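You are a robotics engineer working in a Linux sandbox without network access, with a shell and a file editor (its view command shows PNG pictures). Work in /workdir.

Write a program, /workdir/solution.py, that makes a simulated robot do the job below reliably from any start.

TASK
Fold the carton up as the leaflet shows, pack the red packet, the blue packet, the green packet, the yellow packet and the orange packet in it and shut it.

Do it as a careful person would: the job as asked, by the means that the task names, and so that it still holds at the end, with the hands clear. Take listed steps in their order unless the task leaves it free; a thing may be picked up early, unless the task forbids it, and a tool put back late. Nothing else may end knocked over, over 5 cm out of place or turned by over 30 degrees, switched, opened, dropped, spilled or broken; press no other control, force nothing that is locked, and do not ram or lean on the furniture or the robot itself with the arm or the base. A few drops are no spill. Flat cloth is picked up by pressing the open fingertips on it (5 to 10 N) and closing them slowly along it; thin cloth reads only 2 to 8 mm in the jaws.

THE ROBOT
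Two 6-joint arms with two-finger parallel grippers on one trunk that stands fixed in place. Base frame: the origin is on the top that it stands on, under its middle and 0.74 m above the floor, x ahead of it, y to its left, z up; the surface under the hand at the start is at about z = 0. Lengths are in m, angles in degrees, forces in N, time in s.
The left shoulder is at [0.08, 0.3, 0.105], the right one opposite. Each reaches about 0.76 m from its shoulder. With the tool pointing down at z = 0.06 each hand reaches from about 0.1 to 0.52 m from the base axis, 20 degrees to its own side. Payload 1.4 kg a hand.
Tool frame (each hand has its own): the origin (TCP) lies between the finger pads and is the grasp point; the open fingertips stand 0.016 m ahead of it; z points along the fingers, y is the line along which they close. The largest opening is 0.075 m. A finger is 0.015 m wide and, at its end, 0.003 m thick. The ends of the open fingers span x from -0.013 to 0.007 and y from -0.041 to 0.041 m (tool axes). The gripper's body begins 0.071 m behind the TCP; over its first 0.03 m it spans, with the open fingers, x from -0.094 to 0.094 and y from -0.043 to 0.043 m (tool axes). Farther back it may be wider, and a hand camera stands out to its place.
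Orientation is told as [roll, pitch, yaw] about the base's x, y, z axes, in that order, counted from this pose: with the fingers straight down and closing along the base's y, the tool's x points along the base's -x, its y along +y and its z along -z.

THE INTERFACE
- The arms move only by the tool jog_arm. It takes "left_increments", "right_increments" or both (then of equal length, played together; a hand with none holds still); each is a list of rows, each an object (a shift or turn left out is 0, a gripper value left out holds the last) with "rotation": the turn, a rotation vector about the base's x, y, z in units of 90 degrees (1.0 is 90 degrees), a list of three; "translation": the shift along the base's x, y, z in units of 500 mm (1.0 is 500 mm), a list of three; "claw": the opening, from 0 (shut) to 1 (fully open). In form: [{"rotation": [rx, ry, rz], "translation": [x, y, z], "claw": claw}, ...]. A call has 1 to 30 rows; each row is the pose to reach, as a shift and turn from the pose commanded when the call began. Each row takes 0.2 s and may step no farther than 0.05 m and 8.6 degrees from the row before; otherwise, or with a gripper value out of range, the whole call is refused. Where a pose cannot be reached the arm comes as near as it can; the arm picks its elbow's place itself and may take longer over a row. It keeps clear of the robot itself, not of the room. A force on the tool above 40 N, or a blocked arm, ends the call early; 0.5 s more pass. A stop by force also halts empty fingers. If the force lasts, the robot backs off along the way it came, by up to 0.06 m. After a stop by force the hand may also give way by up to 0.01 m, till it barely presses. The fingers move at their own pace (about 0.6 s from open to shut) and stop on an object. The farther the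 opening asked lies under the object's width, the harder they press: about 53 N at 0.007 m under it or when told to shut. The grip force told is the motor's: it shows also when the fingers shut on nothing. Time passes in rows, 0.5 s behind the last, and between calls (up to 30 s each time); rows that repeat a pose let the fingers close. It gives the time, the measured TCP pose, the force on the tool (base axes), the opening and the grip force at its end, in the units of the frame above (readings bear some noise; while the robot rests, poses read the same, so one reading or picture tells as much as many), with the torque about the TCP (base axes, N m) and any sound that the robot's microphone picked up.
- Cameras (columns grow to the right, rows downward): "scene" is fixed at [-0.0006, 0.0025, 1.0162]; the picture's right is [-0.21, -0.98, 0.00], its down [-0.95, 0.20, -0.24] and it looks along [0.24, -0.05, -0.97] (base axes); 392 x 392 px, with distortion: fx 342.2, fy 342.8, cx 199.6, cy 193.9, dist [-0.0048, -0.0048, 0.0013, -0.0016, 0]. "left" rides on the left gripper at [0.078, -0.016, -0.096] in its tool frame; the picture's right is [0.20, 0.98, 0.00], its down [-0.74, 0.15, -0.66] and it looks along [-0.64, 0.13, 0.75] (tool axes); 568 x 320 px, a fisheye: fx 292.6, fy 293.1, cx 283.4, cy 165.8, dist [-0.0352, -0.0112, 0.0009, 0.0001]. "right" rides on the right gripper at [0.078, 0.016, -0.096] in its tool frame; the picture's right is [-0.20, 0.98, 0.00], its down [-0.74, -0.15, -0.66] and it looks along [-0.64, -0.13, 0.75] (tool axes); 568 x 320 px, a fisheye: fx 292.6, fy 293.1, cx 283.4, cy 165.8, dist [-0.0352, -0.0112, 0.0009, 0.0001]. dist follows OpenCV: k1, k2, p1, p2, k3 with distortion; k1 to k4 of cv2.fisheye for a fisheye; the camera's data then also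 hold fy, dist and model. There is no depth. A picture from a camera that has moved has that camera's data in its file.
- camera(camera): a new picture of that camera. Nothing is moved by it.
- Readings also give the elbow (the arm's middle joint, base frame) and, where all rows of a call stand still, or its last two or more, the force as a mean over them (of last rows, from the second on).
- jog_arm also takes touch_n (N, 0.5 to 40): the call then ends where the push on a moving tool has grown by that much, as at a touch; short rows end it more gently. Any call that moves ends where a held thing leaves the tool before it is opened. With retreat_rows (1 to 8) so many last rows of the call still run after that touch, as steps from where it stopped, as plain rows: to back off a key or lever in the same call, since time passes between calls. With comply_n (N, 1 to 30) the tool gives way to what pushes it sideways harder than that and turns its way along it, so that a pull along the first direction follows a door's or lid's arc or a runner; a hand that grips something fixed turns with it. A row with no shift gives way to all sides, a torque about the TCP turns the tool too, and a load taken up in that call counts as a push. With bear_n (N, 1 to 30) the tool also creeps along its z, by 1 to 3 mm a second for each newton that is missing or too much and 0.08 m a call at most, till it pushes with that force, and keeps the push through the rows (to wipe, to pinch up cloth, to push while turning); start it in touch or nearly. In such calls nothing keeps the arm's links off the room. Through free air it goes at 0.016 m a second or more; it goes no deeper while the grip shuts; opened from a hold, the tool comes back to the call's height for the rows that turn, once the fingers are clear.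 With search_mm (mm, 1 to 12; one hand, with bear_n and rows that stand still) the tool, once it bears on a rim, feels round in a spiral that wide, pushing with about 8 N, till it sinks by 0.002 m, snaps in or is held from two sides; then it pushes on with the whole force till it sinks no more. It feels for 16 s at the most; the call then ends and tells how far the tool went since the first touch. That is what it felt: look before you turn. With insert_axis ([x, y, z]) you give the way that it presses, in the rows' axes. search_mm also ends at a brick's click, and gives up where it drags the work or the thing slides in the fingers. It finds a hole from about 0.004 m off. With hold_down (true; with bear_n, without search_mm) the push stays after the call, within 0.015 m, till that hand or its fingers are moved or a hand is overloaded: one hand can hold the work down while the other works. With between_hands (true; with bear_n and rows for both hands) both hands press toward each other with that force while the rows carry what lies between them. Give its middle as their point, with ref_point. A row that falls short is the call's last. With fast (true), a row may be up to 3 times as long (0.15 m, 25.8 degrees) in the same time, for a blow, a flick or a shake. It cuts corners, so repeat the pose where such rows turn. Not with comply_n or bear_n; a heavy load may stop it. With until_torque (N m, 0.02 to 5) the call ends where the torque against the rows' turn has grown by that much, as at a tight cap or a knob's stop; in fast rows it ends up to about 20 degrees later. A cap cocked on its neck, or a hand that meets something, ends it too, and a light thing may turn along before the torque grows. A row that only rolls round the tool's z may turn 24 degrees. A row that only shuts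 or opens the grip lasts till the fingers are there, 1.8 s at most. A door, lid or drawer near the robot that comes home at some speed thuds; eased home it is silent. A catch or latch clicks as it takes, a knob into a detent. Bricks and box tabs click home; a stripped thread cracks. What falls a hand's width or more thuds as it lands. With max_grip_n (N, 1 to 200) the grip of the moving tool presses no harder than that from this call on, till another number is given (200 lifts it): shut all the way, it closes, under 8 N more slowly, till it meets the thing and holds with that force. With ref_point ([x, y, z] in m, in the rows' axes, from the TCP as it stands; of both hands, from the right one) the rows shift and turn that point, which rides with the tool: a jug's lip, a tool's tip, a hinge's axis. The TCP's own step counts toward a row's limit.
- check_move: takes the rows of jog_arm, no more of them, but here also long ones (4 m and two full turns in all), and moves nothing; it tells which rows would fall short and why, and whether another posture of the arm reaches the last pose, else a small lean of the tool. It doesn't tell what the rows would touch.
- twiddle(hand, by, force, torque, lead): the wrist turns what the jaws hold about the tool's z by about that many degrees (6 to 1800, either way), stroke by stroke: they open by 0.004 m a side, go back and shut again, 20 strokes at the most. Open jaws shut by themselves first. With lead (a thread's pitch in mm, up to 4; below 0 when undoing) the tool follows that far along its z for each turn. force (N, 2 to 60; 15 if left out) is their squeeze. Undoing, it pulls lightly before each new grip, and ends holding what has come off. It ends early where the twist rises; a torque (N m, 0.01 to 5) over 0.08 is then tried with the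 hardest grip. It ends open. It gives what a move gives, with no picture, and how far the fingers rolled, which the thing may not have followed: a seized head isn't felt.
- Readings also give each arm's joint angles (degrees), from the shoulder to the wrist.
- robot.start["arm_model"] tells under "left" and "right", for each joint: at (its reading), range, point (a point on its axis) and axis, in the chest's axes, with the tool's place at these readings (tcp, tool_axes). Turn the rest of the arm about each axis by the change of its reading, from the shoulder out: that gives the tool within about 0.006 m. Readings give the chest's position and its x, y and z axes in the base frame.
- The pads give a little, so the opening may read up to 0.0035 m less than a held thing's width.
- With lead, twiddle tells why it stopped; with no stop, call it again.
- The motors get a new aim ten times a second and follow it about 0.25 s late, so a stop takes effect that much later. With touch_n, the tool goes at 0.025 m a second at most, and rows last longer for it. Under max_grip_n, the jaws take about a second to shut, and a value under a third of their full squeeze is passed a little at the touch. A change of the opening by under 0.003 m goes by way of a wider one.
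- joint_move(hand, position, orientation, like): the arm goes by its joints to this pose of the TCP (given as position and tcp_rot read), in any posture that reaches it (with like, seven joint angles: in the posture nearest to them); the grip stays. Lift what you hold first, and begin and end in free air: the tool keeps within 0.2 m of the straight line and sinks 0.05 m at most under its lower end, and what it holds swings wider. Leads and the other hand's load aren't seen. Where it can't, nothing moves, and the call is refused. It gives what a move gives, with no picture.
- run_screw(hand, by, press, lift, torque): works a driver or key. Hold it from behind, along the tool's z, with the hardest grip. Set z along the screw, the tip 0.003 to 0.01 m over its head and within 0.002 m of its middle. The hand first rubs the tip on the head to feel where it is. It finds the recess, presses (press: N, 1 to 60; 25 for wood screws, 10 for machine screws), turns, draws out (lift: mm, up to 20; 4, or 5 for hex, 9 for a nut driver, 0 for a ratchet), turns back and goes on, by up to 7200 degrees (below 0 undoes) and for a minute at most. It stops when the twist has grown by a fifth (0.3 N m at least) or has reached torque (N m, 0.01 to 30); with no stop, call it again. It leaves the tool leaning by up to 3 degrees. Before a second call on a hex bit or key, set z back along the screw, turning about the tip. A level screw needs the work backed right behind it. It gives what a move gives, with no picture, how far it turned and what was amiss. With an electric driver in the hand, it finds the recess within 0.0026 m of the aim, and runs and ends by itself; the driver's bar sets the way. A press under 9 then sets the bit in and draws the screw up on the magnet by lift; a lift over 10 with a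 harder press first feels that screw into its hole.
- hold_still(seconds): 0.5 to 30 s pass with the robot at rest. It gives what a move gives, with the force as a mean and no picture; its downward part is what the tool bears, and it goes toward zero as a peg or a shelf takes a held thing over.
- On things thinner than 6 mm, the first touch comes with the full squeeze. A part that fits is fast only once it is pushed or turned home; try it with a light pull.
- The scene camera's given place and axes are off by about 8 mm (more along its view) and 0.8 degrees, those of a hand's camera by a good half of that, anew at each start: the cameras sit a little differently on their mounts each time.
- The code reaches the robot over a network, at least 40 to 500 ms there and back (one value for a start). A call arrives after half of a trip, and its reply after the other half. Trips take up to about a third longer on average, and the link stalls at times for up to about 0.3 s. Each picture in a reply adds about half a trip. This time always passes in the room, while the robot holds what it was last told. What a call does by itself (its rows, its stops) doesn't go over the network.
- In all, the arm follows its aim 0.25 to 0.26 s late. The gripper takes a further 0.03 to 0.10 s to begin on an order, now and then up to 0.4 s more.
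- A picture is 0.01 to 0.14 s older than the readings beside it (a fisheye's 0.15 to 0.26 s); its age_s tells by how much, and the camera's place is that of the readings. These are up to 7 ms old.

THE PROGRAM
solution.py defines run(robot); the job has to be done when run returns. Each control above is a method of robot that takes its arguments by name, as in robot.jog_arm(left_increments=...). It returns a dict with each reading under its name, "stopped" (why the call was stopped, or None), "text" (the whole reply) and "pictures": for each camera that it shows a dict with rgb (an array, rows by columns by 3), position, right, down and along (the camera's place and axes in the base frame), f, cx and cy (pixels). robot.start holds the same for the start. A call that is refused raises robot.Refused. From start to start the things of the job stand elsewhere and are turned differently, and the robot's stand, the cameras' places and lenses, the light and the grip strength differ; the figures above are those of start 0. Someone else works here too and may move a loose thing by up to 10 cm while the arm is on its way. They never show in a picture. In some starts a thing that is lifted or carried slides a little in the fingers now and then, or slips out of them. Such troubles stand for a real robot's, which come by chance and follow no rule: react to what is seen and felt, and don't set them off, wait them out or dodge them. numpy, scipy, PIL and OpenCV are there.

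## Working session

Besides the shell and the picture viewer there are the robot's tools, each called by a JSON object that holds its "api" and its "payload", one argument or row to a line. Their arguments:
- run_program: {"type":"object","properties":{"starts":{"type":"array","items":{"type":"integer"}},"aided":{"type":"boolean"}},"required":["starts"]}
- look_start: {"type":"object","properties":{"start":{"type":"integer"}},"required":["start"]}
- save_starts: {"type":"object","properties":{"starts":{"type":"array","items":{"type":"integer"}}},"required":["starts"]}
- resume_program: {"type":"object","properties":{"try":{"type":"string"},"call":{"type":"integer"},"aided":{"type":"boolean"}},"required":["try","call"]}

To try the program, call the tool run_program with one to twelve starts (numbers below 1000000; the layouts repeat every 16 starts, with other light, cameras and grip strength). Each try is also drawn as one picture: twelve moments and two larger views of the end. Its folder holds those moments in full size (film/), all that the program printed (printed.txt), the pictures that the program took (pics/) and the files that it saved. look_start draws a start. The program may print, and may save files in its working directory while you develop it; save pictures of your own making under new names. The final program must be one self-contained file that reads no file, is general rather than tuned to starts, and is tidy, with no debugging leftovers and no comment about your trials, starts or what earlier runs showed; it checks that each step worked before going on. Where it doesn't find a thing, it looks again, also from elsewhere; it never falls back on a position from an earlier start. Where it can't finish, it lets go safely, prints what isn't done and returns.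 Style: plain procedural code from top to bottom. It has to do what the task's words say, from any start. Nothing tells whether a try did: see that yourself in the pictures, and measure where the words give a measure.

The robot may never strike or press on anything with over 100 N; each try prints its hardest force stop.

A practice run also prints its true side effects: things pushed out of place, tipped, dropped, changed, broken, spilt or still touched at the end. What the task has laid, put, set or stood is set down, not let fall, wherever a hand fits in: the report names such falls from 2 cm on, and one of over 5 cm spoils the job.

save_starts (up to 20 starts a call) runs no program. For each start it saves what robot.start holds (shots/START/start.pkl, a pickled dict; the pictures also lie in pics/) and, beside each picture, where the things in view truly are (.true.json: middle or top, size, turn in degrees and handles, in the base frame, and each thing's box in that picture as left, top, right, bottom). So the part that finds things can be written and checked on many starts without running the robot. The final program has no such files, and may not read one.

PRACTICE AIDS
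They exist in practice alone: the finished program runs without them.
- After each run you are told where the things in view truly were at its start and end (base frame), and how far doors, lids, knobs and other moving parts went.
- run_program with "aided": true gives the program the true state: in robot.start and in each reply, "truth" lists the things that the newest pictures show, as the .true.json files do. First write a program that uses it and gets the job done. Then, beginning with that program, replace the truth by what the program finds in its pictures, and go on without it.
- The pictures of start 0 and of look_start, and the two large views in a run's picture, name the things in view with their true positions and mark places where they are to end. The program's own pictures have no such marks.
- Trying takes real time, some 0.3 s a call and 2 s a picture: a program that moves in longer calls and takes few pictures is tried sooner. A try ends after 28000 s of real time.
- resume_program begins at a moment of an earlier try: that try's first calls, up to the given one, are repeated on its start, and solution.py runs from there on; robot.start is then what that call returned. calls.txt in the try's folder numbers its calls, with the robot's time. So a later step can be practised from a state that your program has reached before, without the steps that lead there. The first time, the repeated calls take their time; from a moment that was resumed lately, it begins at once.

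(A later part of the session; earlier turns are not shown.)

```bash
cd /workdir && cat src/head.py src/cam.py src/see.py
```

```text
"""Fold a flat carton into a box, pack five packets in it and shut its lid.

A model of the carton's panels is fitted to the hand cameras' pictures after each step. The fit tells where the carton
lies, how far each crease stands, and how the soft arms and their cameras differ from what they read.
"""


# ---------------------------------------------------------------- cameras
def camera_frame(picture):
    R = np.array([picture['right'], picture['down'], picture['along']], float).T
    u, _, vt = np.linalg.svd(R)
    return frame(u @ vt, picture['position'])


def project(picture, points):
    """Pixels, in a hand's fisheye picture, of points that are given in the camera's own frame."""
    x, y, z = np.moveaxis(np.asarray(points, float), -1, 0)
    k = picture['dist']
    r = np.hypot(x, y) + 1e-12
    t = np.minimum(np.arctan2(r, z), 1.5)
    t2 = t * t
    s = t * (1 + t2 * (k[0] + t2 * (k[1] + t2 * (k[2] + t2 * k[3])))) / r
    return np.stack([picture['cx'] + picture['f'] * x * s, picture['cy'] + picture['fy'] * y * s], -1)


def sample(image, pixels):
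    pixels = np.asarray(pixels, np.float32)
    flat = pixels.reshape(-1, 2)
    width = 1024
    flat = np.vstack([flat, np.zeros((-len(flat) % width or width, 2), np.float32)]).reshape(-1, width, 2)
    out = cv2.remap(image, flat, None, cv2.INTER_LINEAR, borderMode=cv2.BORDER_CONSTANT)
    return out.reshape((-1,) + image.shape[2:])[:pixels.size // 2].reshape(pixels.shape[:-1] + image.shape[2:])


# ---------------------------------------------------------------- the carton's cut (mm; x toward the lid, z inward)
def band(start, end, width, tapered=None):
    return [(start, -width), (start, width), (end, tapered or width), (end, -(tapered or width))]


# Each panel with its parent and its corners; the first two corners lie on its crease. The base can tip on the table.
PANELS = {'base': (None, band(-66.5, 66.6, 96.5)),
          'front': ('base', band(-66.5, -111.5, 96.5)),
          'top': ('front', band(-111.5, -118.3, 93.1)),
          'inner': ('top', band(-118.3, -161.4, 93.1, 90.5)),
          'back': ('base', band(66.6, 111.6, 96.5)),
          'lid': ('back', band(111.6, 234.6, 91.9)),
          'flap': ('lid', band(234.6, 272.6, 87.8, 75.4))}
for name, parent, corners in (
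        ('side', 'base', [(-63.2, 96.5), (63.2, 96.5), (63.2, 141.6), (-63.2, 141.6)]),
        ('front ear', '{} side', [(-63.2, 99.9), (-63.2, 139.7), (-101.3, 139.7), (-121.7, 129.6), (-121.7, 99.9)]),
        ('back ear', '{} side', [(63.2, 99.9), (63.2, 139.7), (96.7, 139.7), (116.3, 129.6), (116.3, 99.9)]),
        ('wing', 'lid', [(228.9, 91.9), (117, 91.9), (120.4, 101), (131.1, 113), (146.9, 123), (159.6, 129.1),
                         (214.7, 129.1)])):
    PANELS.update({f'{hand} {name}': (parent.format(hand), np.array(corners) * (1, SIDE[hand])) for hand in HANDS})
CREASES = list(PANELS)
SLOTS = [((-59.8, 37), (-59.8, 70)), ((-59.8, -37), (-59.8, -70))]


def hinged(point, axis, degrees):
    """The turn about a line through a point given in mm."""
    R, p = turn(np.radians(degrees) * np.array(axis)), np.array(point) / 1000
    return frame(R, p - R @ p)


def placed(x, y, yaw):
    return frame(rz(np.radians(yaw)), (x, y, 0))


def heading(T):
    return np.degrees(np.arctan2(T[1, 0], T[0, 0]))


def borders(name):
    """The starts, ends and outward normals of a panel's borders."""
    starts = np.c_[PANELS[name][1], np.zeros(len(PANELS[name][1]))]
    ends = np.roll(starts, -1, 0)
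    out = np.cross(ends - starts, (0, 0, 1))
    return starts, ends, out / np.linalg.norm(out, axis=1)[:, None] * np.sign(out[0] @ (starts[0] - starts.mean(0)))


BORDERS = {name: borders(name) for name in PANELS}


def panel_frames(box, angles):
    frames = {None: box}
    for name, angle in zip(CREASES, angles):
        starts, _, out = BORDERS[name]
        frames[name] = frames[PANELS[name][0]] @ hinged(starts[0] + (0, 0, 1.5), (-out[0, 1], out[0, 0], 0), angle)
    return frames


def pieces(start, end, length=6.0):
    """A line given in mm as short pieces in m."""
    marks = np.linspace(start, end, max(2, round(np.linalg.norm(np.subtract(end, start)) / length) + 1)) / 1000
    return np.stack([marks[:-1], marks[1:]], 1)


def hidden(points, eye, frames):
    """Which of the points lie behind a panel."""
    behind = np.zeros(len(points), bool)
    for name, (starts, _, out) in BORDERS.items():
        normals = np.vstack([out, (0, 0, 1), (0, 0, -1)])
        levels = np.r_[(out * starts).sum(1) - 0.3, 2.6, -0.4] / 1000
        near, far = (apply(inverse(frames[name]), p) @ normals.T - levels for p in (points, eye))
        share = near / (near - far + 1e-12)
        behind |= np.where(near > far, share, 0).max(1, initial=0) < np.where(near > far, 1, share).min(1, initial=1)
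    return behind


def carton_lines(box, angles, eye):
    """For each panel, in its own frame, the pieces of edges and creases that show from this place."""
    frames, lines = panel_frames(box, angles), {}
    bends = dict(zip(CREASES, np.radians(angles)))
    for name, (starts, ends, out) in BORDERS.items():
        seen_from = apply(inverse(frames[name]), eye) * 1000
        if name == 'base':
            found = [pieces((*a, 3), (*b, 3)) for a, b in SLOTS]
        else:
            corner = (0, 0, 1.5) - out[0] * 1.5 * np.tan(np.clip(bends[name], 0, 2) / 2)
            found = [pieces(starts[0] + shift, ends[0] + shift) for shift in ((0, 0, 1.5) + corner, (0, 0, 0))
                     if bends[name] > 0.3]
            for a, b, normal in zip(starts[1:], ends[1:], out[1:]):
                up = (0, 0, 1.5 + np.sign(seen_from[2]) * (0.5 if normal @ (seen_from - a) > 0 else 1.5))
                if not any(parent == name and BORDERS[child][2][0] @ normal < -0.999
                           for child, (parent, _) in PANELS.items()):
                    found.append(pieces(a + up, b + up))
        lines[name] = np.vstack(found + [np.zeros((0, 2, 3))])
    shows = ~hidden(np.vstack([apply(frames[name], line.mean(1)) for name, line in lines.items()]), eye, frames)
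    parts = np.split(shows, np.cumsum([len(line) for line in lines.values()]))
    return {name: line[part] for (name, line), part in zip(lines.items(), parts)}


# ---------------------------------------------------------------- fitting lines to a picture
def edge_peaks(image, free, ends, reach, polarity):
    """Across each piece, the places and weights of the most marked steps and thin lines."""
    way = ends[:, 1] - ends[:, 0]
    across = way[:, ::-1] * (-1, 1) / (np.linalg.norm(way, axis=1)[:, None] + 1e-9)
    offsets = np.arange(-reach - 5, reach + 5.1, 0.5)
    grid = ends.mean(1)[:, None] + across[:, None] * offsets[:, None]
    profile = np.mean([sample(image, grid + way[:, None] * k) for k in np.linspace(-0.5, 0.5, 5)], 0)
    step, line = (gaussian_filter1d(profile, width, axis=1, order=order) for width, order in ((2.0, 1), (2.8, 2)))
    step -= gaussian_filter1d(profile, 8, axis=1, order=1)
    energy = np.maximum(polarity * step[..., 0], 0) if polarity else np.sqrt((step ** 2 + (3.6 * line) ** 2).sum(2))
    clear = sample(free, grid) > 0.99
    floor = np.clip(3.5 * np.median(energy[clear]), 0.005, 0.014) if clear.any() else 1
    tops = (energy >= np.roll(energy, 1, 1)) & (energy > np.roll(energy, -1, 1)) & clear & (np.abs(offsets) <= reach)
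    best = np.argsort(-energy * tops, 1)[:, :8]
    strength = np.take_along_axis(energy * tops, best, 1) ** 2
    rival = np.take_along_axis(maximum_filter1d(energy * tops, 13, 1), best, 1) ** 2
    return across, offsets[best], strength / (rival + floor ** 2), clear[:, len(offsets) // 2]


def fit_lines(views, model, mean, root, polarity=0):
    """The state near its mean whose lines lie best on the pictures' edges, with its spread and the pieces' hits.

    model(view, state) gives the visible pieces' names and a function that tells, for nearby states, their ends in the
    camera's frame. The columns of root are the ways in which the state may differ from its mean.
    """
    best = np.zeros(root.shape[1])
    unit, luck = np.eye(len(best)), np.random.default_rng(0)
    for scatter, tries in ((1.0, 60), (0.3, 20), (0.05, 1)):
        state, parts = mean + root @ best, []
        for view in views:
            names, lines = model(view, state)
            ends = project(view, lines(state))
            shifts = np.stack([project(view, lines(state + 0.001 * column)).mean(1) for column in root.T], 2)
            shifts = (shifts - ends.mean(1)[..., None]) / 0.001
            reach = int(np.clip(2.5 * scatter * np.percentile(np.linalg.norm(shifts, axis=(1, 2)), 97), 6, 70))
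            across, places, weights, clear = edge_peaks(view['shades'], view['free'], ends, reach, polarity)
            parts.append([part[clear] for part in (names, ends, (shifts * across[..., None]).sum(1), places, weights)])
        names, ends, J, places, weights = map(np.concatenate, zip(*parts))
        worth = np.clip(np.linalg.norm(ends[:, 1] - ends[:, 0], axis=1) / 5, 0.2, 1.3)
        places = places + (J @ best)[:, None]
        guesses = best + scatter * luck.normal(size=(tries, len(best))) * np.linspace(0, 1.4, tries)[:, None]
        for loose in (0.3, 0.25, 0.2, 0.15, 0.1, 0.07, 0.05, 0.03, 0.02, 0, 0, 0):
            variance = 1.2 ** 2 + (J * J).sum(1) * loose ** 2 * scatter
            near = weights * np.exp(-0.5 * (places - (guesses @ J.T)[..., None]) ** 2 / variance[:, None])
            total = near.sum(2)
            pull = worth * total / (total + 0.25) / (5 * variance)
            sureness = (J.T * pull[:, None]) @ J + unit
            aims = (near * places).sum(2) / (total + 1e-12)
            guesses = np.linalg.solve(sureness, ((pull * aims) @ J)[..., None])[..., 0]
        hits = near.max(2) * worth
        k = np.argmax(hits.sum(1) - 0.7 * (guesses ** 2).sum(1))
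        best = guesses[k]
    return dict(mean=mean + root @ best, spread=root @ np.linalg.solve(sureness[k], root.T), hits=hits[k], worth=worth,
                score=hits[k].sum() - 0.35 * worth.sum() - 0.7 * best @ best, names=names)


# ---------------------------------------------------------------- what is known of the arms and the carton
# One state, in mm and degrees: each arm's errors (six joint zeros, six joint scales, its foot's place, its tool's
# length), each camera's mount, the joints' play in the newest picture, the carton's place and its creases' angles.
ARM = {'left': np.arange(0, 16), 'right': np.arange(16, 32)}
MOUNT = {'left': np.arange(32, 38), 'right': np.arange(38, 44)}
PLAY = {'left': np.arange(44, 50), 'right': np.arange(50, 56)}
PLACE, BENDS = np.arange(56, 59), np.arange(59, 59 + len(CREASES))
ARM_MEAN = [0, 0, -0.3, 0.6, 0, 0, -1.25, -0.55, -0.2, -0.6, -0.6, -0.7, 2, 0, -1.7, -6]
ARM_SPREAD = [0.7, 0.4, 0.6, 1.8, 1.5, 2.6, 0.3, 0.25, 0.25, 0.35, 0.4, 0.3, 8, 3.5, 1.5, 2]
MOUNT_SPREAD = [4, 4, 5, 0.5, 0.5, 0.7]
PLAY_SPREAD = [0.12, 0.15, 0.1, 0.2, 0.2, 0.35]
CAMERA_PLACE = {'left': (78.2, -16.27, -96.15), 'right': (78.2, 16.27, -96.15)}
CAMERA_TURN = {'left': (-34.35, -27.95, 74.67), 'right': (-29.5, -36.25, 96.8)}
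FINGER_OUTLINE = np.array([(-24.6, 0, -10), (-3.9, 0, 16), (7.96, 0, 16), (7.96, 2.7, 16),
                           (7.96, 7.55, -10.8), (7.96, 15.57, -30)])
FINGER_SECTIONS = [(16, -4, 2.7), (-10, -24.6, 7.4), (-33, -50, 17), (-50, -94, 24), (-72, -94, 24)]
known = {}


def forget():
    known['mean'] = np.r_[ARM_MEAN * 2, np.zeros(27 + len(CREASES))]
    spreads = np.r_[ARM_SPREAD * 2, MOUNT_SPREAD * 2, PLAY_SPREAD * 2, [100] * 3, [0.05] * len(CREASES)]
    known['spread'] = np.diag(spreads ** 2)
    known['creep'] = np.array([0.01 if name == 'base' else 0.3 for name in CREASES])


def suppose(index, values, spreads):
    """Put new beliefs in place of the old ones."""
    known['spread'][index, :] = known['spread'][:, index] = 0
    known['spread'][index, index] = np.square(spreads)
    known['mean'][index] = values


def mount(hand, error=np.zeros(6)):
    R = turn(np.radians(error[3:])) @ turn(np.radians(CAMERA_TURN[hand]))
    return frame(R, (CAMERA_PLACE[hand] + error[:3]) / 1000)


def truly(hand, q, errors):
    """Where the tool truly is at these joint readings."""
    T = forward(hand, q + np.radians(errors[:6] + errors[6:12] * (q - np.radians([-45 * SIDE[hand], 0, 20, 65, 0, 0]))))
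    T[:3, 3] += (errors[12:15] + errors[15] * (T[:3, 2] + (0, 0, 1))) / 1000
    return T


def joints_to(hand, T):
    """The joint readings at which the tool truly is at this frame."""
    aim = T
    for _ in range(3):
        aim = aim @ inverse(truly(hand, joints_for(hand, aim), known['mean'][ARM[hand]])) @ T
    return joints_for(hand, aim)


def tool_seen(view, hand, state):
    return truly(hand, view['joints'][hand] + np.radians(state[PLAY[hand]]), state[ARM[hand]])


def eye_frame(view, state):
    return tool_seen(view, view['hand'], state) @ mount(view['hand'], state[MOUNT[view['hand']]])


def box_frame(state):
    return placed(*state[PLACE] / (1000, 1000, 1))


def prepare(hand, picture, joints, widths):
    """A picture with what is needed to read it."""
    logs = np.log(picture['rgb'].astype(np.float32) + 10)
    shades = logs @ np.array([[0.25, 0.5, 0.25], [-0.9, 0.6, 0.3]], np.float32).T
    joints = {**joints, hand: joints_for(hand, camera_frame(picture) @ inverse(mount(hand)))}
    view = dict(picture, hand=hand, joints=joints, widths=widths, shades=shades)
    return dict(view, free=unmasked(view))


def unmasked(view):
    """Where in the picture neither a finger nor the lens's rim hides the room."""
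    free = (cv2.blur(view['rgb'].max(2), (5, 5)) > 14).astype(np.uint8)
    to_eye = inverse(eye_frame(view, known['mean']))
    for hand in HANDS:
        T, half = to_eye @ tool_seen(view, hand, known['mean']), view['widths'][hand] * 500
        for side in (1, -1):
            rings = [[(x, side * (half + y), z) for x in (back, 8) for y in (0, thick * (1 if x > 0 else 0.6))]
                     for z, back, thick in FINGER_SECTIONS]
            for a, b in zip(rings, rings[1:]):
                corners = apply(T, np.array(a + b) / 1000)
                if (corners[:, 2] > 0.01).all():
                    cv2.fillConvexPoly(free, cv2.convexHull(project(view, corners).round().astype(np.int32)), 0)
    return cv2.erode(free, np.ones((7, 7), np.uint8), borderValue=0).astype(np.float32)


def fit_fingers(views):
    """The outline of the open fingers tells how the camera sits on the hand."""
    hand = views[0]['hand']
    outline = FINGER_OUTLINE + (0, OPENING * 500, 0)
    fingers = outline, outline[::-1] * (1, -1, 1)
    lines = np.vstack([pieces(a, b, 2.5) for finger in fingers for a, b in zip(finger, finger[1:])])
    ends = lambda state: apply(inverse(mount(hand, state[MOUNT[hand]])), lines)
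    red = [dict(view, shades=view['rgb'][..., [0, 0]] / np.float32(400), free=view['free'] * 0 + 1) for view in views]
    return fit_lines(red, lambda *_: (np.full(len(lines), 'finger'), ends),
                     known['mean'], np.linalg.cholesky(known['spread']), -1)


def fit_carton(views):
    return fit_lines(views, carton_model, known['mean'], np.linalg.cholesky(known['spread']))


def likeliest_angle(views, state, index, least):
    """The angle of one crease that fits best, whatever was expected of it."""
    column = np.eye(len(state))[index]
    fits = [fit_lines(views, carton_model, np.where(column, angle, state), 9 * column[:, None])
            for angle in range(least, 111, 20)]
    return max(fits, key=lambda fit: fit['score'])['mean'][index]


def ground(view, height, cell):
    """A grid of points over the table and their pixels."""
    x, y = np.meshgrid(np.arange(-0.1, 0.62, cell), np.arange(-0.7, 0.7, cell))
    points = np.stack([x, y, np.full(x.shape, height)], -1)
    return points, project(view, apply(inverse(eye_frame(view, known['mean'])), points))


def blank_places(view, count=4, cell=0.004):
    """The likeliest places of the flat blank: where its outline parts lighter card from darker table."""
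    points, pixels = ground(view, 0.003, cell)
    free = sample(view['free'], pixels)
    red, _, blue = np.moveaxis(sample(cv2.blur(view['rgb'], (3, 3)), pixels).astype(np.float32), -1, 0)
    free = cv2.erode(free * (red > 1.25 * blue), np.ones((3, 3), np.uint8))
    light = sample(cv2.blur(view['shades'], (3, 3)), pixels) @ np.float32([1, 2])
    light = cv2.GaussianBlur(light * free, (0, 0), 1.5) / (cv2.GaussianBlur(free, (0, 0), 1.5) + 1e-6)
    slope = np.array(np.gradient(light)[::-1]) * free
    slope = [cv2.GaussianBlur(part / (np.hypot(*slope) + 0.03), (0, 0), 1.5) for part in slope]
    yaws, size, scores = np.arange(-72, 73, 3), round(0.3 / cell), []
    for yaw in yaws:
        shape = np.zeros((2 * size + 1,) * 2, np.float32)
        for starts, _, _ in BORDERS.values():
            panel = apply(placed(0, 0, yaw), starts)[:, :2] / 1000 / cell + size
            cv2.fillConvexPoly(shape, panel.round().astype(np.int32), 1)
        scores.append(sum(cv2.filter2D(part, -1, rim, borderType=cv2.BORDER_CONSTANT)
                          for part, rim in zip(slope, np.gradient(shape)[::-1])))
    scores = np.array(scores) * (np.hypot(points[..., 0] - 0.2, points[..., 1]) < 0.28)
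    tops = np.argsort(-scores * (scores == maximum_filter(scores, (5, 9, 9))), None)[:count]
    return [(*points[row, column, :2] * 1000, yaws[k]) for k, row, column in zip(*np.unravel_index(tops, scores.shape))]


def believe(fit):
    known.update(mean=fit['mean'].copy(), spread=(fit['spread'] + fit['spread'].T) / 2)
    for hand in HANDS:
        suppose(PLAY[hand], 0, PLAY_SPREAD)


def carton_model(view, guess):
    lines = carton_lines(box_frame(guess), guess[BENDS], eye_frame(view, guess)[:3, 3])

    def ends(state):
        frames = panel_frames(inverse(eye_frame(view, state)) @ box_frame(state), state[BENDS])
        return np.vstack([apply(frames[name], line) for name, line in lines.items()])

    return np.array([name for name, line in lines.items() for _ in line]), ends
```

```bash
cd /workdir && cat src/mot.py src/fold.py
```

```text
# ---------------------------------------------------------------- moving the soft arms
STIFFNESS = np.array([80.0, 80, 80, 10, 10, 10])
SAG = np.radians([0, 0.14, 0.15, 0, 0, 0])
TIP = np.array([0.0015, 0.0, 0.016])
OPENING = 0.075
ROOM = np.eye(4)
PARKED = (260, 285, 160, -18, -22, -75)
arms = {hand: {} for hand in HANDS}
world = {}


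class Trouble(Exception):
    """A step has gone wrong and may be tried again."""


class Unfinished(Exception):
    """The job cannot be finished."""


def take_reply(reply):
    world['reply'] = reply
    world['clicked'] |= 'click' in reply.get('text', '')
    for hand in HANDS:
        arms[hand].update(read=joints_for(hand, tool_read(reply, hand)), width=reply[hand + '_gripper_width'])
    return reply


def tool(hand):
    """Where the tool truly is, by the readings and the calibration."""
    return truly(hand, arms[hand]['read'], known['mean'][ARM[hand]])


def tip(hand):
    return apply(tool(hand), TIP)


def jacobian(hand, q):
    T, points, axes = chain(hand, q)
    return np.hstack([np.cross(axes, apply(T, TIP) - points), axes]).T


def friction(q):
    """How far each joint trails its aim while it moves."""
    return np.radians([0.45, 0.55 + 0.11 * abs(5.4 + 8.1 * np.sin(q[1])), 1.07, 1.12, 1.0, 0.85])


def blend(A, B, share, R=None):
    """The tool frame part of the way along the fingertip's straight line, turned evenly or as given."""
    if R is None:
        R = turn(share * turn_vector(B[:3, :3] @ A[:3, :3].T)) @ A[:3, :3]
    return frame(R, apply(A, TIP) * (1 - share) + apply(B, TIP) * share - R @ TIP)


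def joints_along(hand, A, B, count):
    """Joint angles from A to B. Where a joint's end bars the shortest turn, the hand turns as its joints allow."""
    shares = np.linspace(0, 1, count + 1)
    straight = np.linspace(joints_to(hand, A), joints_to(hand, B), count + 1)
    by_joints = [truly(hand, q, known['mean'][ARM[hand]])[:3, :3] for q in straight]
    for turns in ([None] * len(shares), by_joints):
        way = np.array([joints_to(hand, blend(A, B, share, R)) for share, R in zip(shares, turns)])
        if ((way[1:] > Q_LOW - 0.03) & (way[1:] < Q_HIGH + 0.03)).all():
            return way
    raise Trouble(f'the {hand} arm does not reach')


def apart(A, B):
    return np.linalg.norm(A[:3, 3] - B[:3, 3]), np.degrees(np.linalg.norm(turn_vector(A[:3, :3] @ B[:3, :3].T)))


def take_over(hand):
    """Make the arm's aim known again by sending it to where it stands."""
    arm = arms[hand]
    arm.update(sent=np.clip(arm['read'], Q_LOW + 0.02, Q_HIGH - 0.02), adrift=False)
    T = forward(hand, arm['sent'])
    angles = Rotation.from_matrix(T[:3, :3] @ DOWN).as_euler('xyz', degrees=True)
    try:
        take_reply(world['robot'].joint_move(hand=hand, position=T[:3, 3].tolist(), orientation=angles.tolist()))
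    except world['robot'].Refused:
        arm['adrift'] = True


def rows_needed(hand, start, end):
    """Into how many rows the way between two sets of joint angles has to be cut."""
    for parts in itertools.count(1):
        marks = [forward(hand, q) for q in np.linspace(start, end, parts + 1)]
        if np.less([apart(A, B) for A, B in zip(marks, marks[1:])], (0.045, 8.0)).all():
            return parts


def send(tracks, tries=3, **options):
    """Play rows of (joint aims, claw) for one or both hands."""
    for hand in tracks:
        if arms[hand]['adrift']:
            take_over(hand)
    rows = {hand: [] for hand in tracks}
    last = {hand: arms[hand]['sent'] for hand in tracks}
    for step in zip(*tracks.values()):
        step = {hand: (np.clip(q, Q_LOW + 0.01, Q_HIGH - 0.01), claw) for hand, (q, claw) in zip(tracks, step)}
        parts = max(rows_needed(hand, last[hand], q) for hand, (q, _) in step.items())
        for hand, (q, claw) in step.items():
            rows[hand] += [(last[hand] + (q - last[hand]) * (i + 1) / parts, claw) for i in range(parts)]
            last[hand] = q
    count = max(map(len, rows.values()))
    for first in range(0, count, 30):
        arguments = {}
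        for hand in tracks:
            start = forward(hand, arms[hand]['sent'])
            arguments[hand + '_increments'] = []
            for q, claw in rows[hand][first:first + 30]:
                T = forward(hand, q)
                arguments[hand + '_increments'].append({
                    'translation': ((T - start)[:3, 3] / 0.5).tolist(),
                    'rotation': (turn_vector(T[:3, :3] @ start[:3, :3].T) / (np.pi / 2)).tolist(),
                    'claw': float(np.clip(claw, 0, 1))})
                arms[hand]['sent'] = q
        try:
            reply = take_reply(world['robot'].jog_arm(**arguments, **options))
        except world['robot'].Refused as refusal:
            reply = dict(stopped=str(refusal), text='')
        text = reply['text']
        short = re.search(r'out of reach.*?row (\d+)', text) or re.search(r'row (\d+).*left the tool', text)
        if reply['stopped'] or short:
            idle = {hand: [(0.75 * arm['sent'] + 0.25 * arm['read'], arm['claw'])] * count
                    for hand, arm in arms.items()}
            for hand in HANDS:
                take_over(hand)
            if short and tries and 'other arm' not in text:
                done = min(first + int(short[1]), count - 1)
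                return send({hand: rows.get(hand, idle[hand])[done:] for hand in HANDS}, tries - 1, **options)
            for hand in HANDS:
                arms[hand].update(way=np.zeros(6), aim=tool(hand), force=np.zeros(6))
            raise Trouble(reply['stopped'] or 'a pose was out of reach')


def pose(T=None, claw=None, force=None, pace=0.02, rows=1, finger=0, lead=None, torque=(0, 0, 0)):
    """One stop on a hand's way; what is left out stays as it was.

    The hand bears on with force, at finger mm along its y. pace is the way per row, rows their least number, and lead
    the share of the joints' friction that the aim makes up for.
    """
    if force is not None:
        force = np.r_[force, np.cross(T[:3, 1] * finger / 1000, force) if finger else torque]
    if lead is None and T is not None:
        lead = 1.0
    return dict(aim=T, claw=claw, force=force, pace=pace, rows=rows, lead=lead)


def move(tight=None, grip=None, **ways):
    """Lead the hands through their stops; the k-th stops of both hands are reached together."""
    tracks, planned = {hand: [] for hand in ways}, {hand: dict(arms[hand]) for hand in ways}
    ways = {hand: way if isinstance(way, list) else [way] for hand, way in ways.items()}
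    for k in range(max(map(len, ways.values()))):
        stops, count = {}, 1
        for hand, way in ways.items():
            stop = dict(way[k] if k < len(way) else pose())
            if stop['force'] is None and stop['aim'] is not None:
                stop['force'] = np.zeros(6)
            stops[hand] = stop = {key: planned[hand][key] if value is None else value for key, value in stop.items()}
            far, turned = apart(planned[hand]['aim'], stop['aim'])
            count = max(count, stop['rows'], int(max(far / stop['pace'], turned / 7.0)) + 1)
        for hand, stop in stops.items():
            arm = planned[hand]
            before, *way = joints_along(hand, arm['aim'], stop['aim'], count)
            for share, q in zip(np.arange(1, count + 1) / count, way):
                force = arm['force'] * (1 - share) + np.asarray(stop['force']) * share
                arm['way'] = np.clip(arm['way'] + (q - before) / np.radians(0.15), -1, 1)
                lead = arm['way'] * friction(q) * (arm['lead'] * (1 - share) + stop['lead'] * share)
                aim = q + lead - SAG + jacobian(hand, q).T @ force / STIFFNESS
                tracks[hand].append((aim, arm['claw'] + (stop['claw'] - arm['claw']) * share))
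                before = q
            arm.update(aim=stop['aim'], claw=stop['claw'], lead=stop['lead'], force=np.asarray(stop['force'], float))
    for hand, track in tracks.items():
        track.append(track[-1])
        arms[hand].update(planned[hand])
    send(tracks, **({'max_grip_n': grip} if grip else {}))
    if tight:
        settle(list(ways), tight)


def settle(hands, tolerance):
    """Take out what friction has left between the free hands and their aims."""
    for _ in range(3):
        tracks = {}
        for hand in hands:
            arm = arms[hand]
            if not arm['force'].any() and astray(hand) > tolerance:
                q = joints_to(hand, arm['aim'])
                miss = np.clip(q - arm['read'], -0.03, 0.03)
                counts = np.abs(miss) * np.linalg.norm(jacobian(hand, q)[:3], axis=0) > 0.4 * tolerance
                onward = np.sign(miss) * (arm['sent'] - arm['read']) > 0.4 * friction(q)
                aim = np.where(onward, arm['sent'] + miss, q + np.sign(miss) * friction(q) * 0.9)
                arm['way'] = np.where(counts, np.sign(miss), arm['way'])
                tracks[hand] = [(np.where(counts, aim, arm['sent']), arm['claw'])]
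        if not tracks:
            return
        send(tracks)


def astray(hand):
    """How far the fingertip is from its aim."""
    return np.linalg.norm(tip(hand) - apply(arms[hand]['aim'], TIP))


def other(hand):
    return 'left' if hand == 'right' else 'right'


def cos_sin(degrees):
    return np.cos(np.radians(degrees)), np.sin(np.radians(degrees))


def spot(site, hand, x, y, z, lean=0, pitch=-10, yaw=0, finger=0):
    """A tool frame from its fingertip in mm; y, lean and finger count toward the hand's own side."""
    s = SIDE[hand]
    for eased in range(0, 30, 2):
        R = site[:3, :3] @ rz(np.radians(s * yaw)) @ rx(np.radians(-s * lean)) @ ry(np.radians(pitch - eased)) @ DOWN
        T = frame(R, apply(site, np.array([x, s * y, z]) / 1000) - R @ (TIP + [0, s * finger / 1000, 0]))
        if joints_for(hand, T)[3] < np.radians(80):
            break
    return T


def toward(site, hand, x, y, z):
    return site[:3, :3] @ (x, SIDE[hand] * y, z)


def above(T, height=0.065, claw=None):
    return pose(frame(p=(0, 0, max(0, height - apply(T, TIP)[2]))) @ T, claw, pace=0.035)


def raised(hand, height=0.065):
    return [pose(force=(0, 0, 0), rows=2)] * bool(arms[hand]['force'].any()) + [above(arms[hand]['aim'], height)]


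def rest(seconds):
    take_reply(world['robot'].hold_still(seconds=seconds))


def parked(hand):
    return pose(spot(ROOM, hand, *PARKED), pace=0.04)


def begin(robot):
    forget()
    world.update({'robot': robot, 'clicked': False, 'packets': {}, 'packer': 'left', 'set down': None})
    take_reply(robot.hold_still(seconds=0.5))
    for hand, arm in arms.items():
        arm.update(sent=arm['read'], aim=tool(hand), way=np.zeros(6), force=np.zeros(6), lead=1.0, adrift=False,
                   claw=np.clip(arm['width'] / OPENING, 0, 1))


def let_go():
    """Take the load off both hands, open them a little and lift them clear."""
    for hand, arm in arms.items():
        try:
            here, claw = tool(hand), min(1, arm['width'] / OPENING + 0.2)
            move(grip=200, **{hand: [pose(here, lead=0, rows=2), pose(claw=claw, rows=3), above(here, 0.085)]})
        except Trouble as trouble:
            print('While letting go:', trouble)


# ---------------------------------------------------------------- the side walls and the ears
def between(A, B, share):
    R = turn(share * turn_vector(B[:3, :3] @ A[:3, :3].T)) @ A[:3, :3]
    return frame(R, A[:3, 3] * (1 - share) + B[:3, 3] * share)


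def lies_at(goal, far, turned):
    return all(np.less(apart(carton(), goal), (far, turned)))


def slide_blank(goal, stretch):
    """Slide the blank by its flat lid, under a fingertip of each hand; as it lags, their way is stretched."""
    box, ways = carton(), {}
    for hand in HANDS:
        at = lambda site, z: spot(site, hand, 138, 76, z, 27, -5)
        way = apply(at(goal, 3), TIP) - apply(at(box, 3), TIP)
        force = 4.5 * way / (np.linalg.norm(way) + 0.004) + (0, 0, -5)
        ways[hand] = [pose(at(box, 75), 0, pace=0.04), pose(at(box, 16)), pose(at(box, 4), force=(0, 0, -5), rows=4),
                      pose(force=force),
                      *(pose(at(between(box, goal, stretch * k / 3), 4), force=force, pace=0.01) for k in (1, 2, 3)),
                      pose(rows=2), pose(at(between(box, goal, stretch - 0.08), 8), rows=2), pose(at(goal, 70))]
    move(**ways)
    expect_at(goal, 14)


def place_blank(far=0.02, aside=0.027):
    """Bring the blank square between the arms, on the side of the table where its lid had room."""
    side = world.setdefault('free side', apply(carton(), (0.12, 0, 0))[1])
    goal = placed(0.178, np.clip(side, -aside, aside), 0)
    stretches, limits = itertools.count(1.08, 0.15), iter([far, far, *np.linspace(far, 0.025, 7)])
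    lies_well = lambda: lies_at(goal, next(limits), 6) and abs(carton()[1, 3]) < aside + 0.014

    def check():
        inspect('left')
        return lies_well()

    if not lies_well():
        attempt('placing the blank', lambda: slide_blank(goal, next(stretches)), check, 8)


def hold_down(site, hand, x=0, y=36, lean=32, press=16):
    """Press the shut fingers on the base, but not so hard that the arm gives way far enough to seem blocked."""
    at = lambda z: spot(site, hand, x, y, z, lean)
    J = jacobian(hand, joints_to(hand, at(5)))[:3]
    press = min(press, 0.12 / np.linalg.norm(J / STIFFNESS @ J[2]))
    return [pose(at(70), 0, pace=0.04), pose(at(16)), pose(at(5), rows=4), pose(force=(0, 0, -press), rows=3, lead=0)]


def lift_side(hand, goal, lag, press, lift, height, rows):
    """Press a finger square against the side wall's edge and carry it up, so that it stays a little open."""
    box, start = carton(), bend(hand + ' side')

    def arc(angle, press, lift=0, out=0, rows=3):
        c, s = cos_sin(angle)
        T = spot(box, hand, 0, 96.5 + (45 + out) * c, 0.5 + (45 + out) * s, 5 - 0.3 * angle, 0, finger=37.5)
        return pose(T, 1, toward(box, hand, 0, -press * c, lift - 0.7 * press * s), rows=rows)

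    def backing(press):
        return pose(force=toward(box, hand, 0, 0.4 * press, -20 if press else -16))

    beside = arc(0, 0, out=8)['aim']
    holder = backing(0) if arms[other(hand)]['force'].any() else hold_down(box, other(hand), 0, 42, 38)
    move(**{other(hand): holder, hand: [above(beside, 0.06, 1), above(beside, 0.014), arc(0, 0, -6, 6, 4), pose()]})
    rise = [arc(angle, press, min(lift, angle / 5), rows=rows) for angle in range(0, goal + lag, 4)]
    move(**{other(hand): backing(press), hand: [arc(0, press, -6, rows=5), pose(), *rise]})
    for angle in range(goal + lag, 62, 3):
        if astray(hand) > 0.045:
            raise Trouble('the finger slid off the edge')
        if tip(hand)[2] < height:
            move(**{hand: arc(angle, press, lift, rows=2)})
    rest(2)
    expect(hand + ' side', max(start, 0.8 * (goal - 17)))
    move(**{other(hand): backing(0),
            hand: [arc(0.8 * goal, press / 2), arc(0.6 * goal, 0), arc(0.6 * goal, 0, out=14)]})


def fold_side(hand, goal=148):
    """Get under the lifted side wall and push it well past upright, since it springs back."""
    box, start = carton(), bend(hand + ' side')
    at = lambda y, z: spot(box, hand, 0, y, z, 38, -6, finger=37.5)

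    def place(angle, off=1.5):
        c, s = cos_sin(angle)
        y, z = (96.5 + 45 * c + off * s, 1.5 + 45 * s - off * c) - 8 * np.array(cos_sin(max(angle, 52)))
        return y, max(z, 5.5)

    def arc(angle):
        c, s = cos_sin(angle)
        push = np.interp(angle - start, (0, 15, 70), (1, 3.5, 5.5)) + np.interp(angle, (goal - 20, goal), (0, 5))
        force = toward(box, hand, 0, -push * s, push * min(c, 0.6))
        return pose(at(*place(angle)), force=force, finger=37.5 * SIDE[hand], rows=2)

    y, z = place(start, 6)
    if not arms[other(hand)]['force'].any():
        move(**{other(hand): hold_down(box, other(hand)), hand: pose(at(y + 20, 70), 1, pace=0.04)})
    move(**{hand: [pose(at(y + 18, z + 10), 1, rows=3), pose(at(y + 14, z), rows=3), pose(at(y, z), rows=3)]})
    move(**{hand: [arc(angle) for angle in np.arange(start + 4, 100, 10)]})
    expect(hand + ' side', max(start, 45), 15)
    if astray(hand) > 0.02:
        raise Trouble('the finger stuck under the wall')
    move(**{hand: [arc(angle) for angle in np.linspace(106, goal, 5)]})
    rest(4)
    move(**{hand: [pose(at(69, 32), rows=3), pose(at(88, 65), rows=3)],
            other(hand): [pose(), pose(), *raised(other(hand))]})
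    for name, angle in (('side', 85), ('front ear', -12), ('back ear', -12)):
        expect(f'{hand} {name}', angle, 8)


def raise_side(hand):
    name = hand + ' side'

    def step():
        place_blank()
        if bend(name) < 4:
            lift_side(hand, goal=28, lag=18, press=19, lift=2.5, height=0.0155, rows=1)
        if bend(name) < 13:
            lift_side(hand, goal=42, lag=0, press=12, lift=3, height=0.027, rows=3)
        fold_side(hand)

    attempt(f'raising the {name} wall', step, lambda: bent(hand, 80, name, hand + ' front ear', hand + ' back ear'), 8)


def fold_ear(hand, name, aside):
    """Take an ear loosely between the fingers and twist it round its corner while the other hand holds the base."""
    place_blank(0.012 + aside / 3, aside)
    box, s, end, start = carton(), SIDE[hand], 1 if 'back' in name else -1, max(bend(name), 0.6 * bend(name))

    def at(angle, z=24, askew=0):
        site = box @ hinged((end * 63.2, s * 99, 24), (0, s * 0.05, 1), -end * s * angle)
        return spot(site, hand, end * 100, 99, z, 0, -20, 180 * (end < 0) - end * askew)

    askew = max(0, 20 - start)
    move(**{other(hand): hold_down(box, other(hand), 0, 42, 30, 14),
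            hand: [pose(at(start, 70, askew), 0.6, pace=0.04), pose(), pose(), pose(at(start, askew=askew))]})
    twist = [pose(at(angle)) for angle in np.linspace(start + askew, 155, 10)[1:]]
    move(**{hand: [pose(at(start + askew), 0.06, rows=4), *twist]})
    rest(3)
    move(**{hand: [pose(at(angle)) for angle in (135, 115, 95)] + [pose(claw=0.25, rows=2), pose(at(95, 70))],
            other(hand): [pose()] * 3 + raised(other(hand))})
    expect(name, 88)


def fold_ears():
    """At a front ear the hand comes near its own shoulder, so the blank has to lie nearer the middle."""
    for hand in HANDS:
        for name, most in ((hand + ' back ear', 0.027), (hand + ' front ear', 0.014)):
            asides = (most / 2 ** k for k in itertools.count())
            attempt('folding the ' + name, lambda: fold_ear(hand, name, next(asides)), lambda: bent(hand, 78, name), 6)
```

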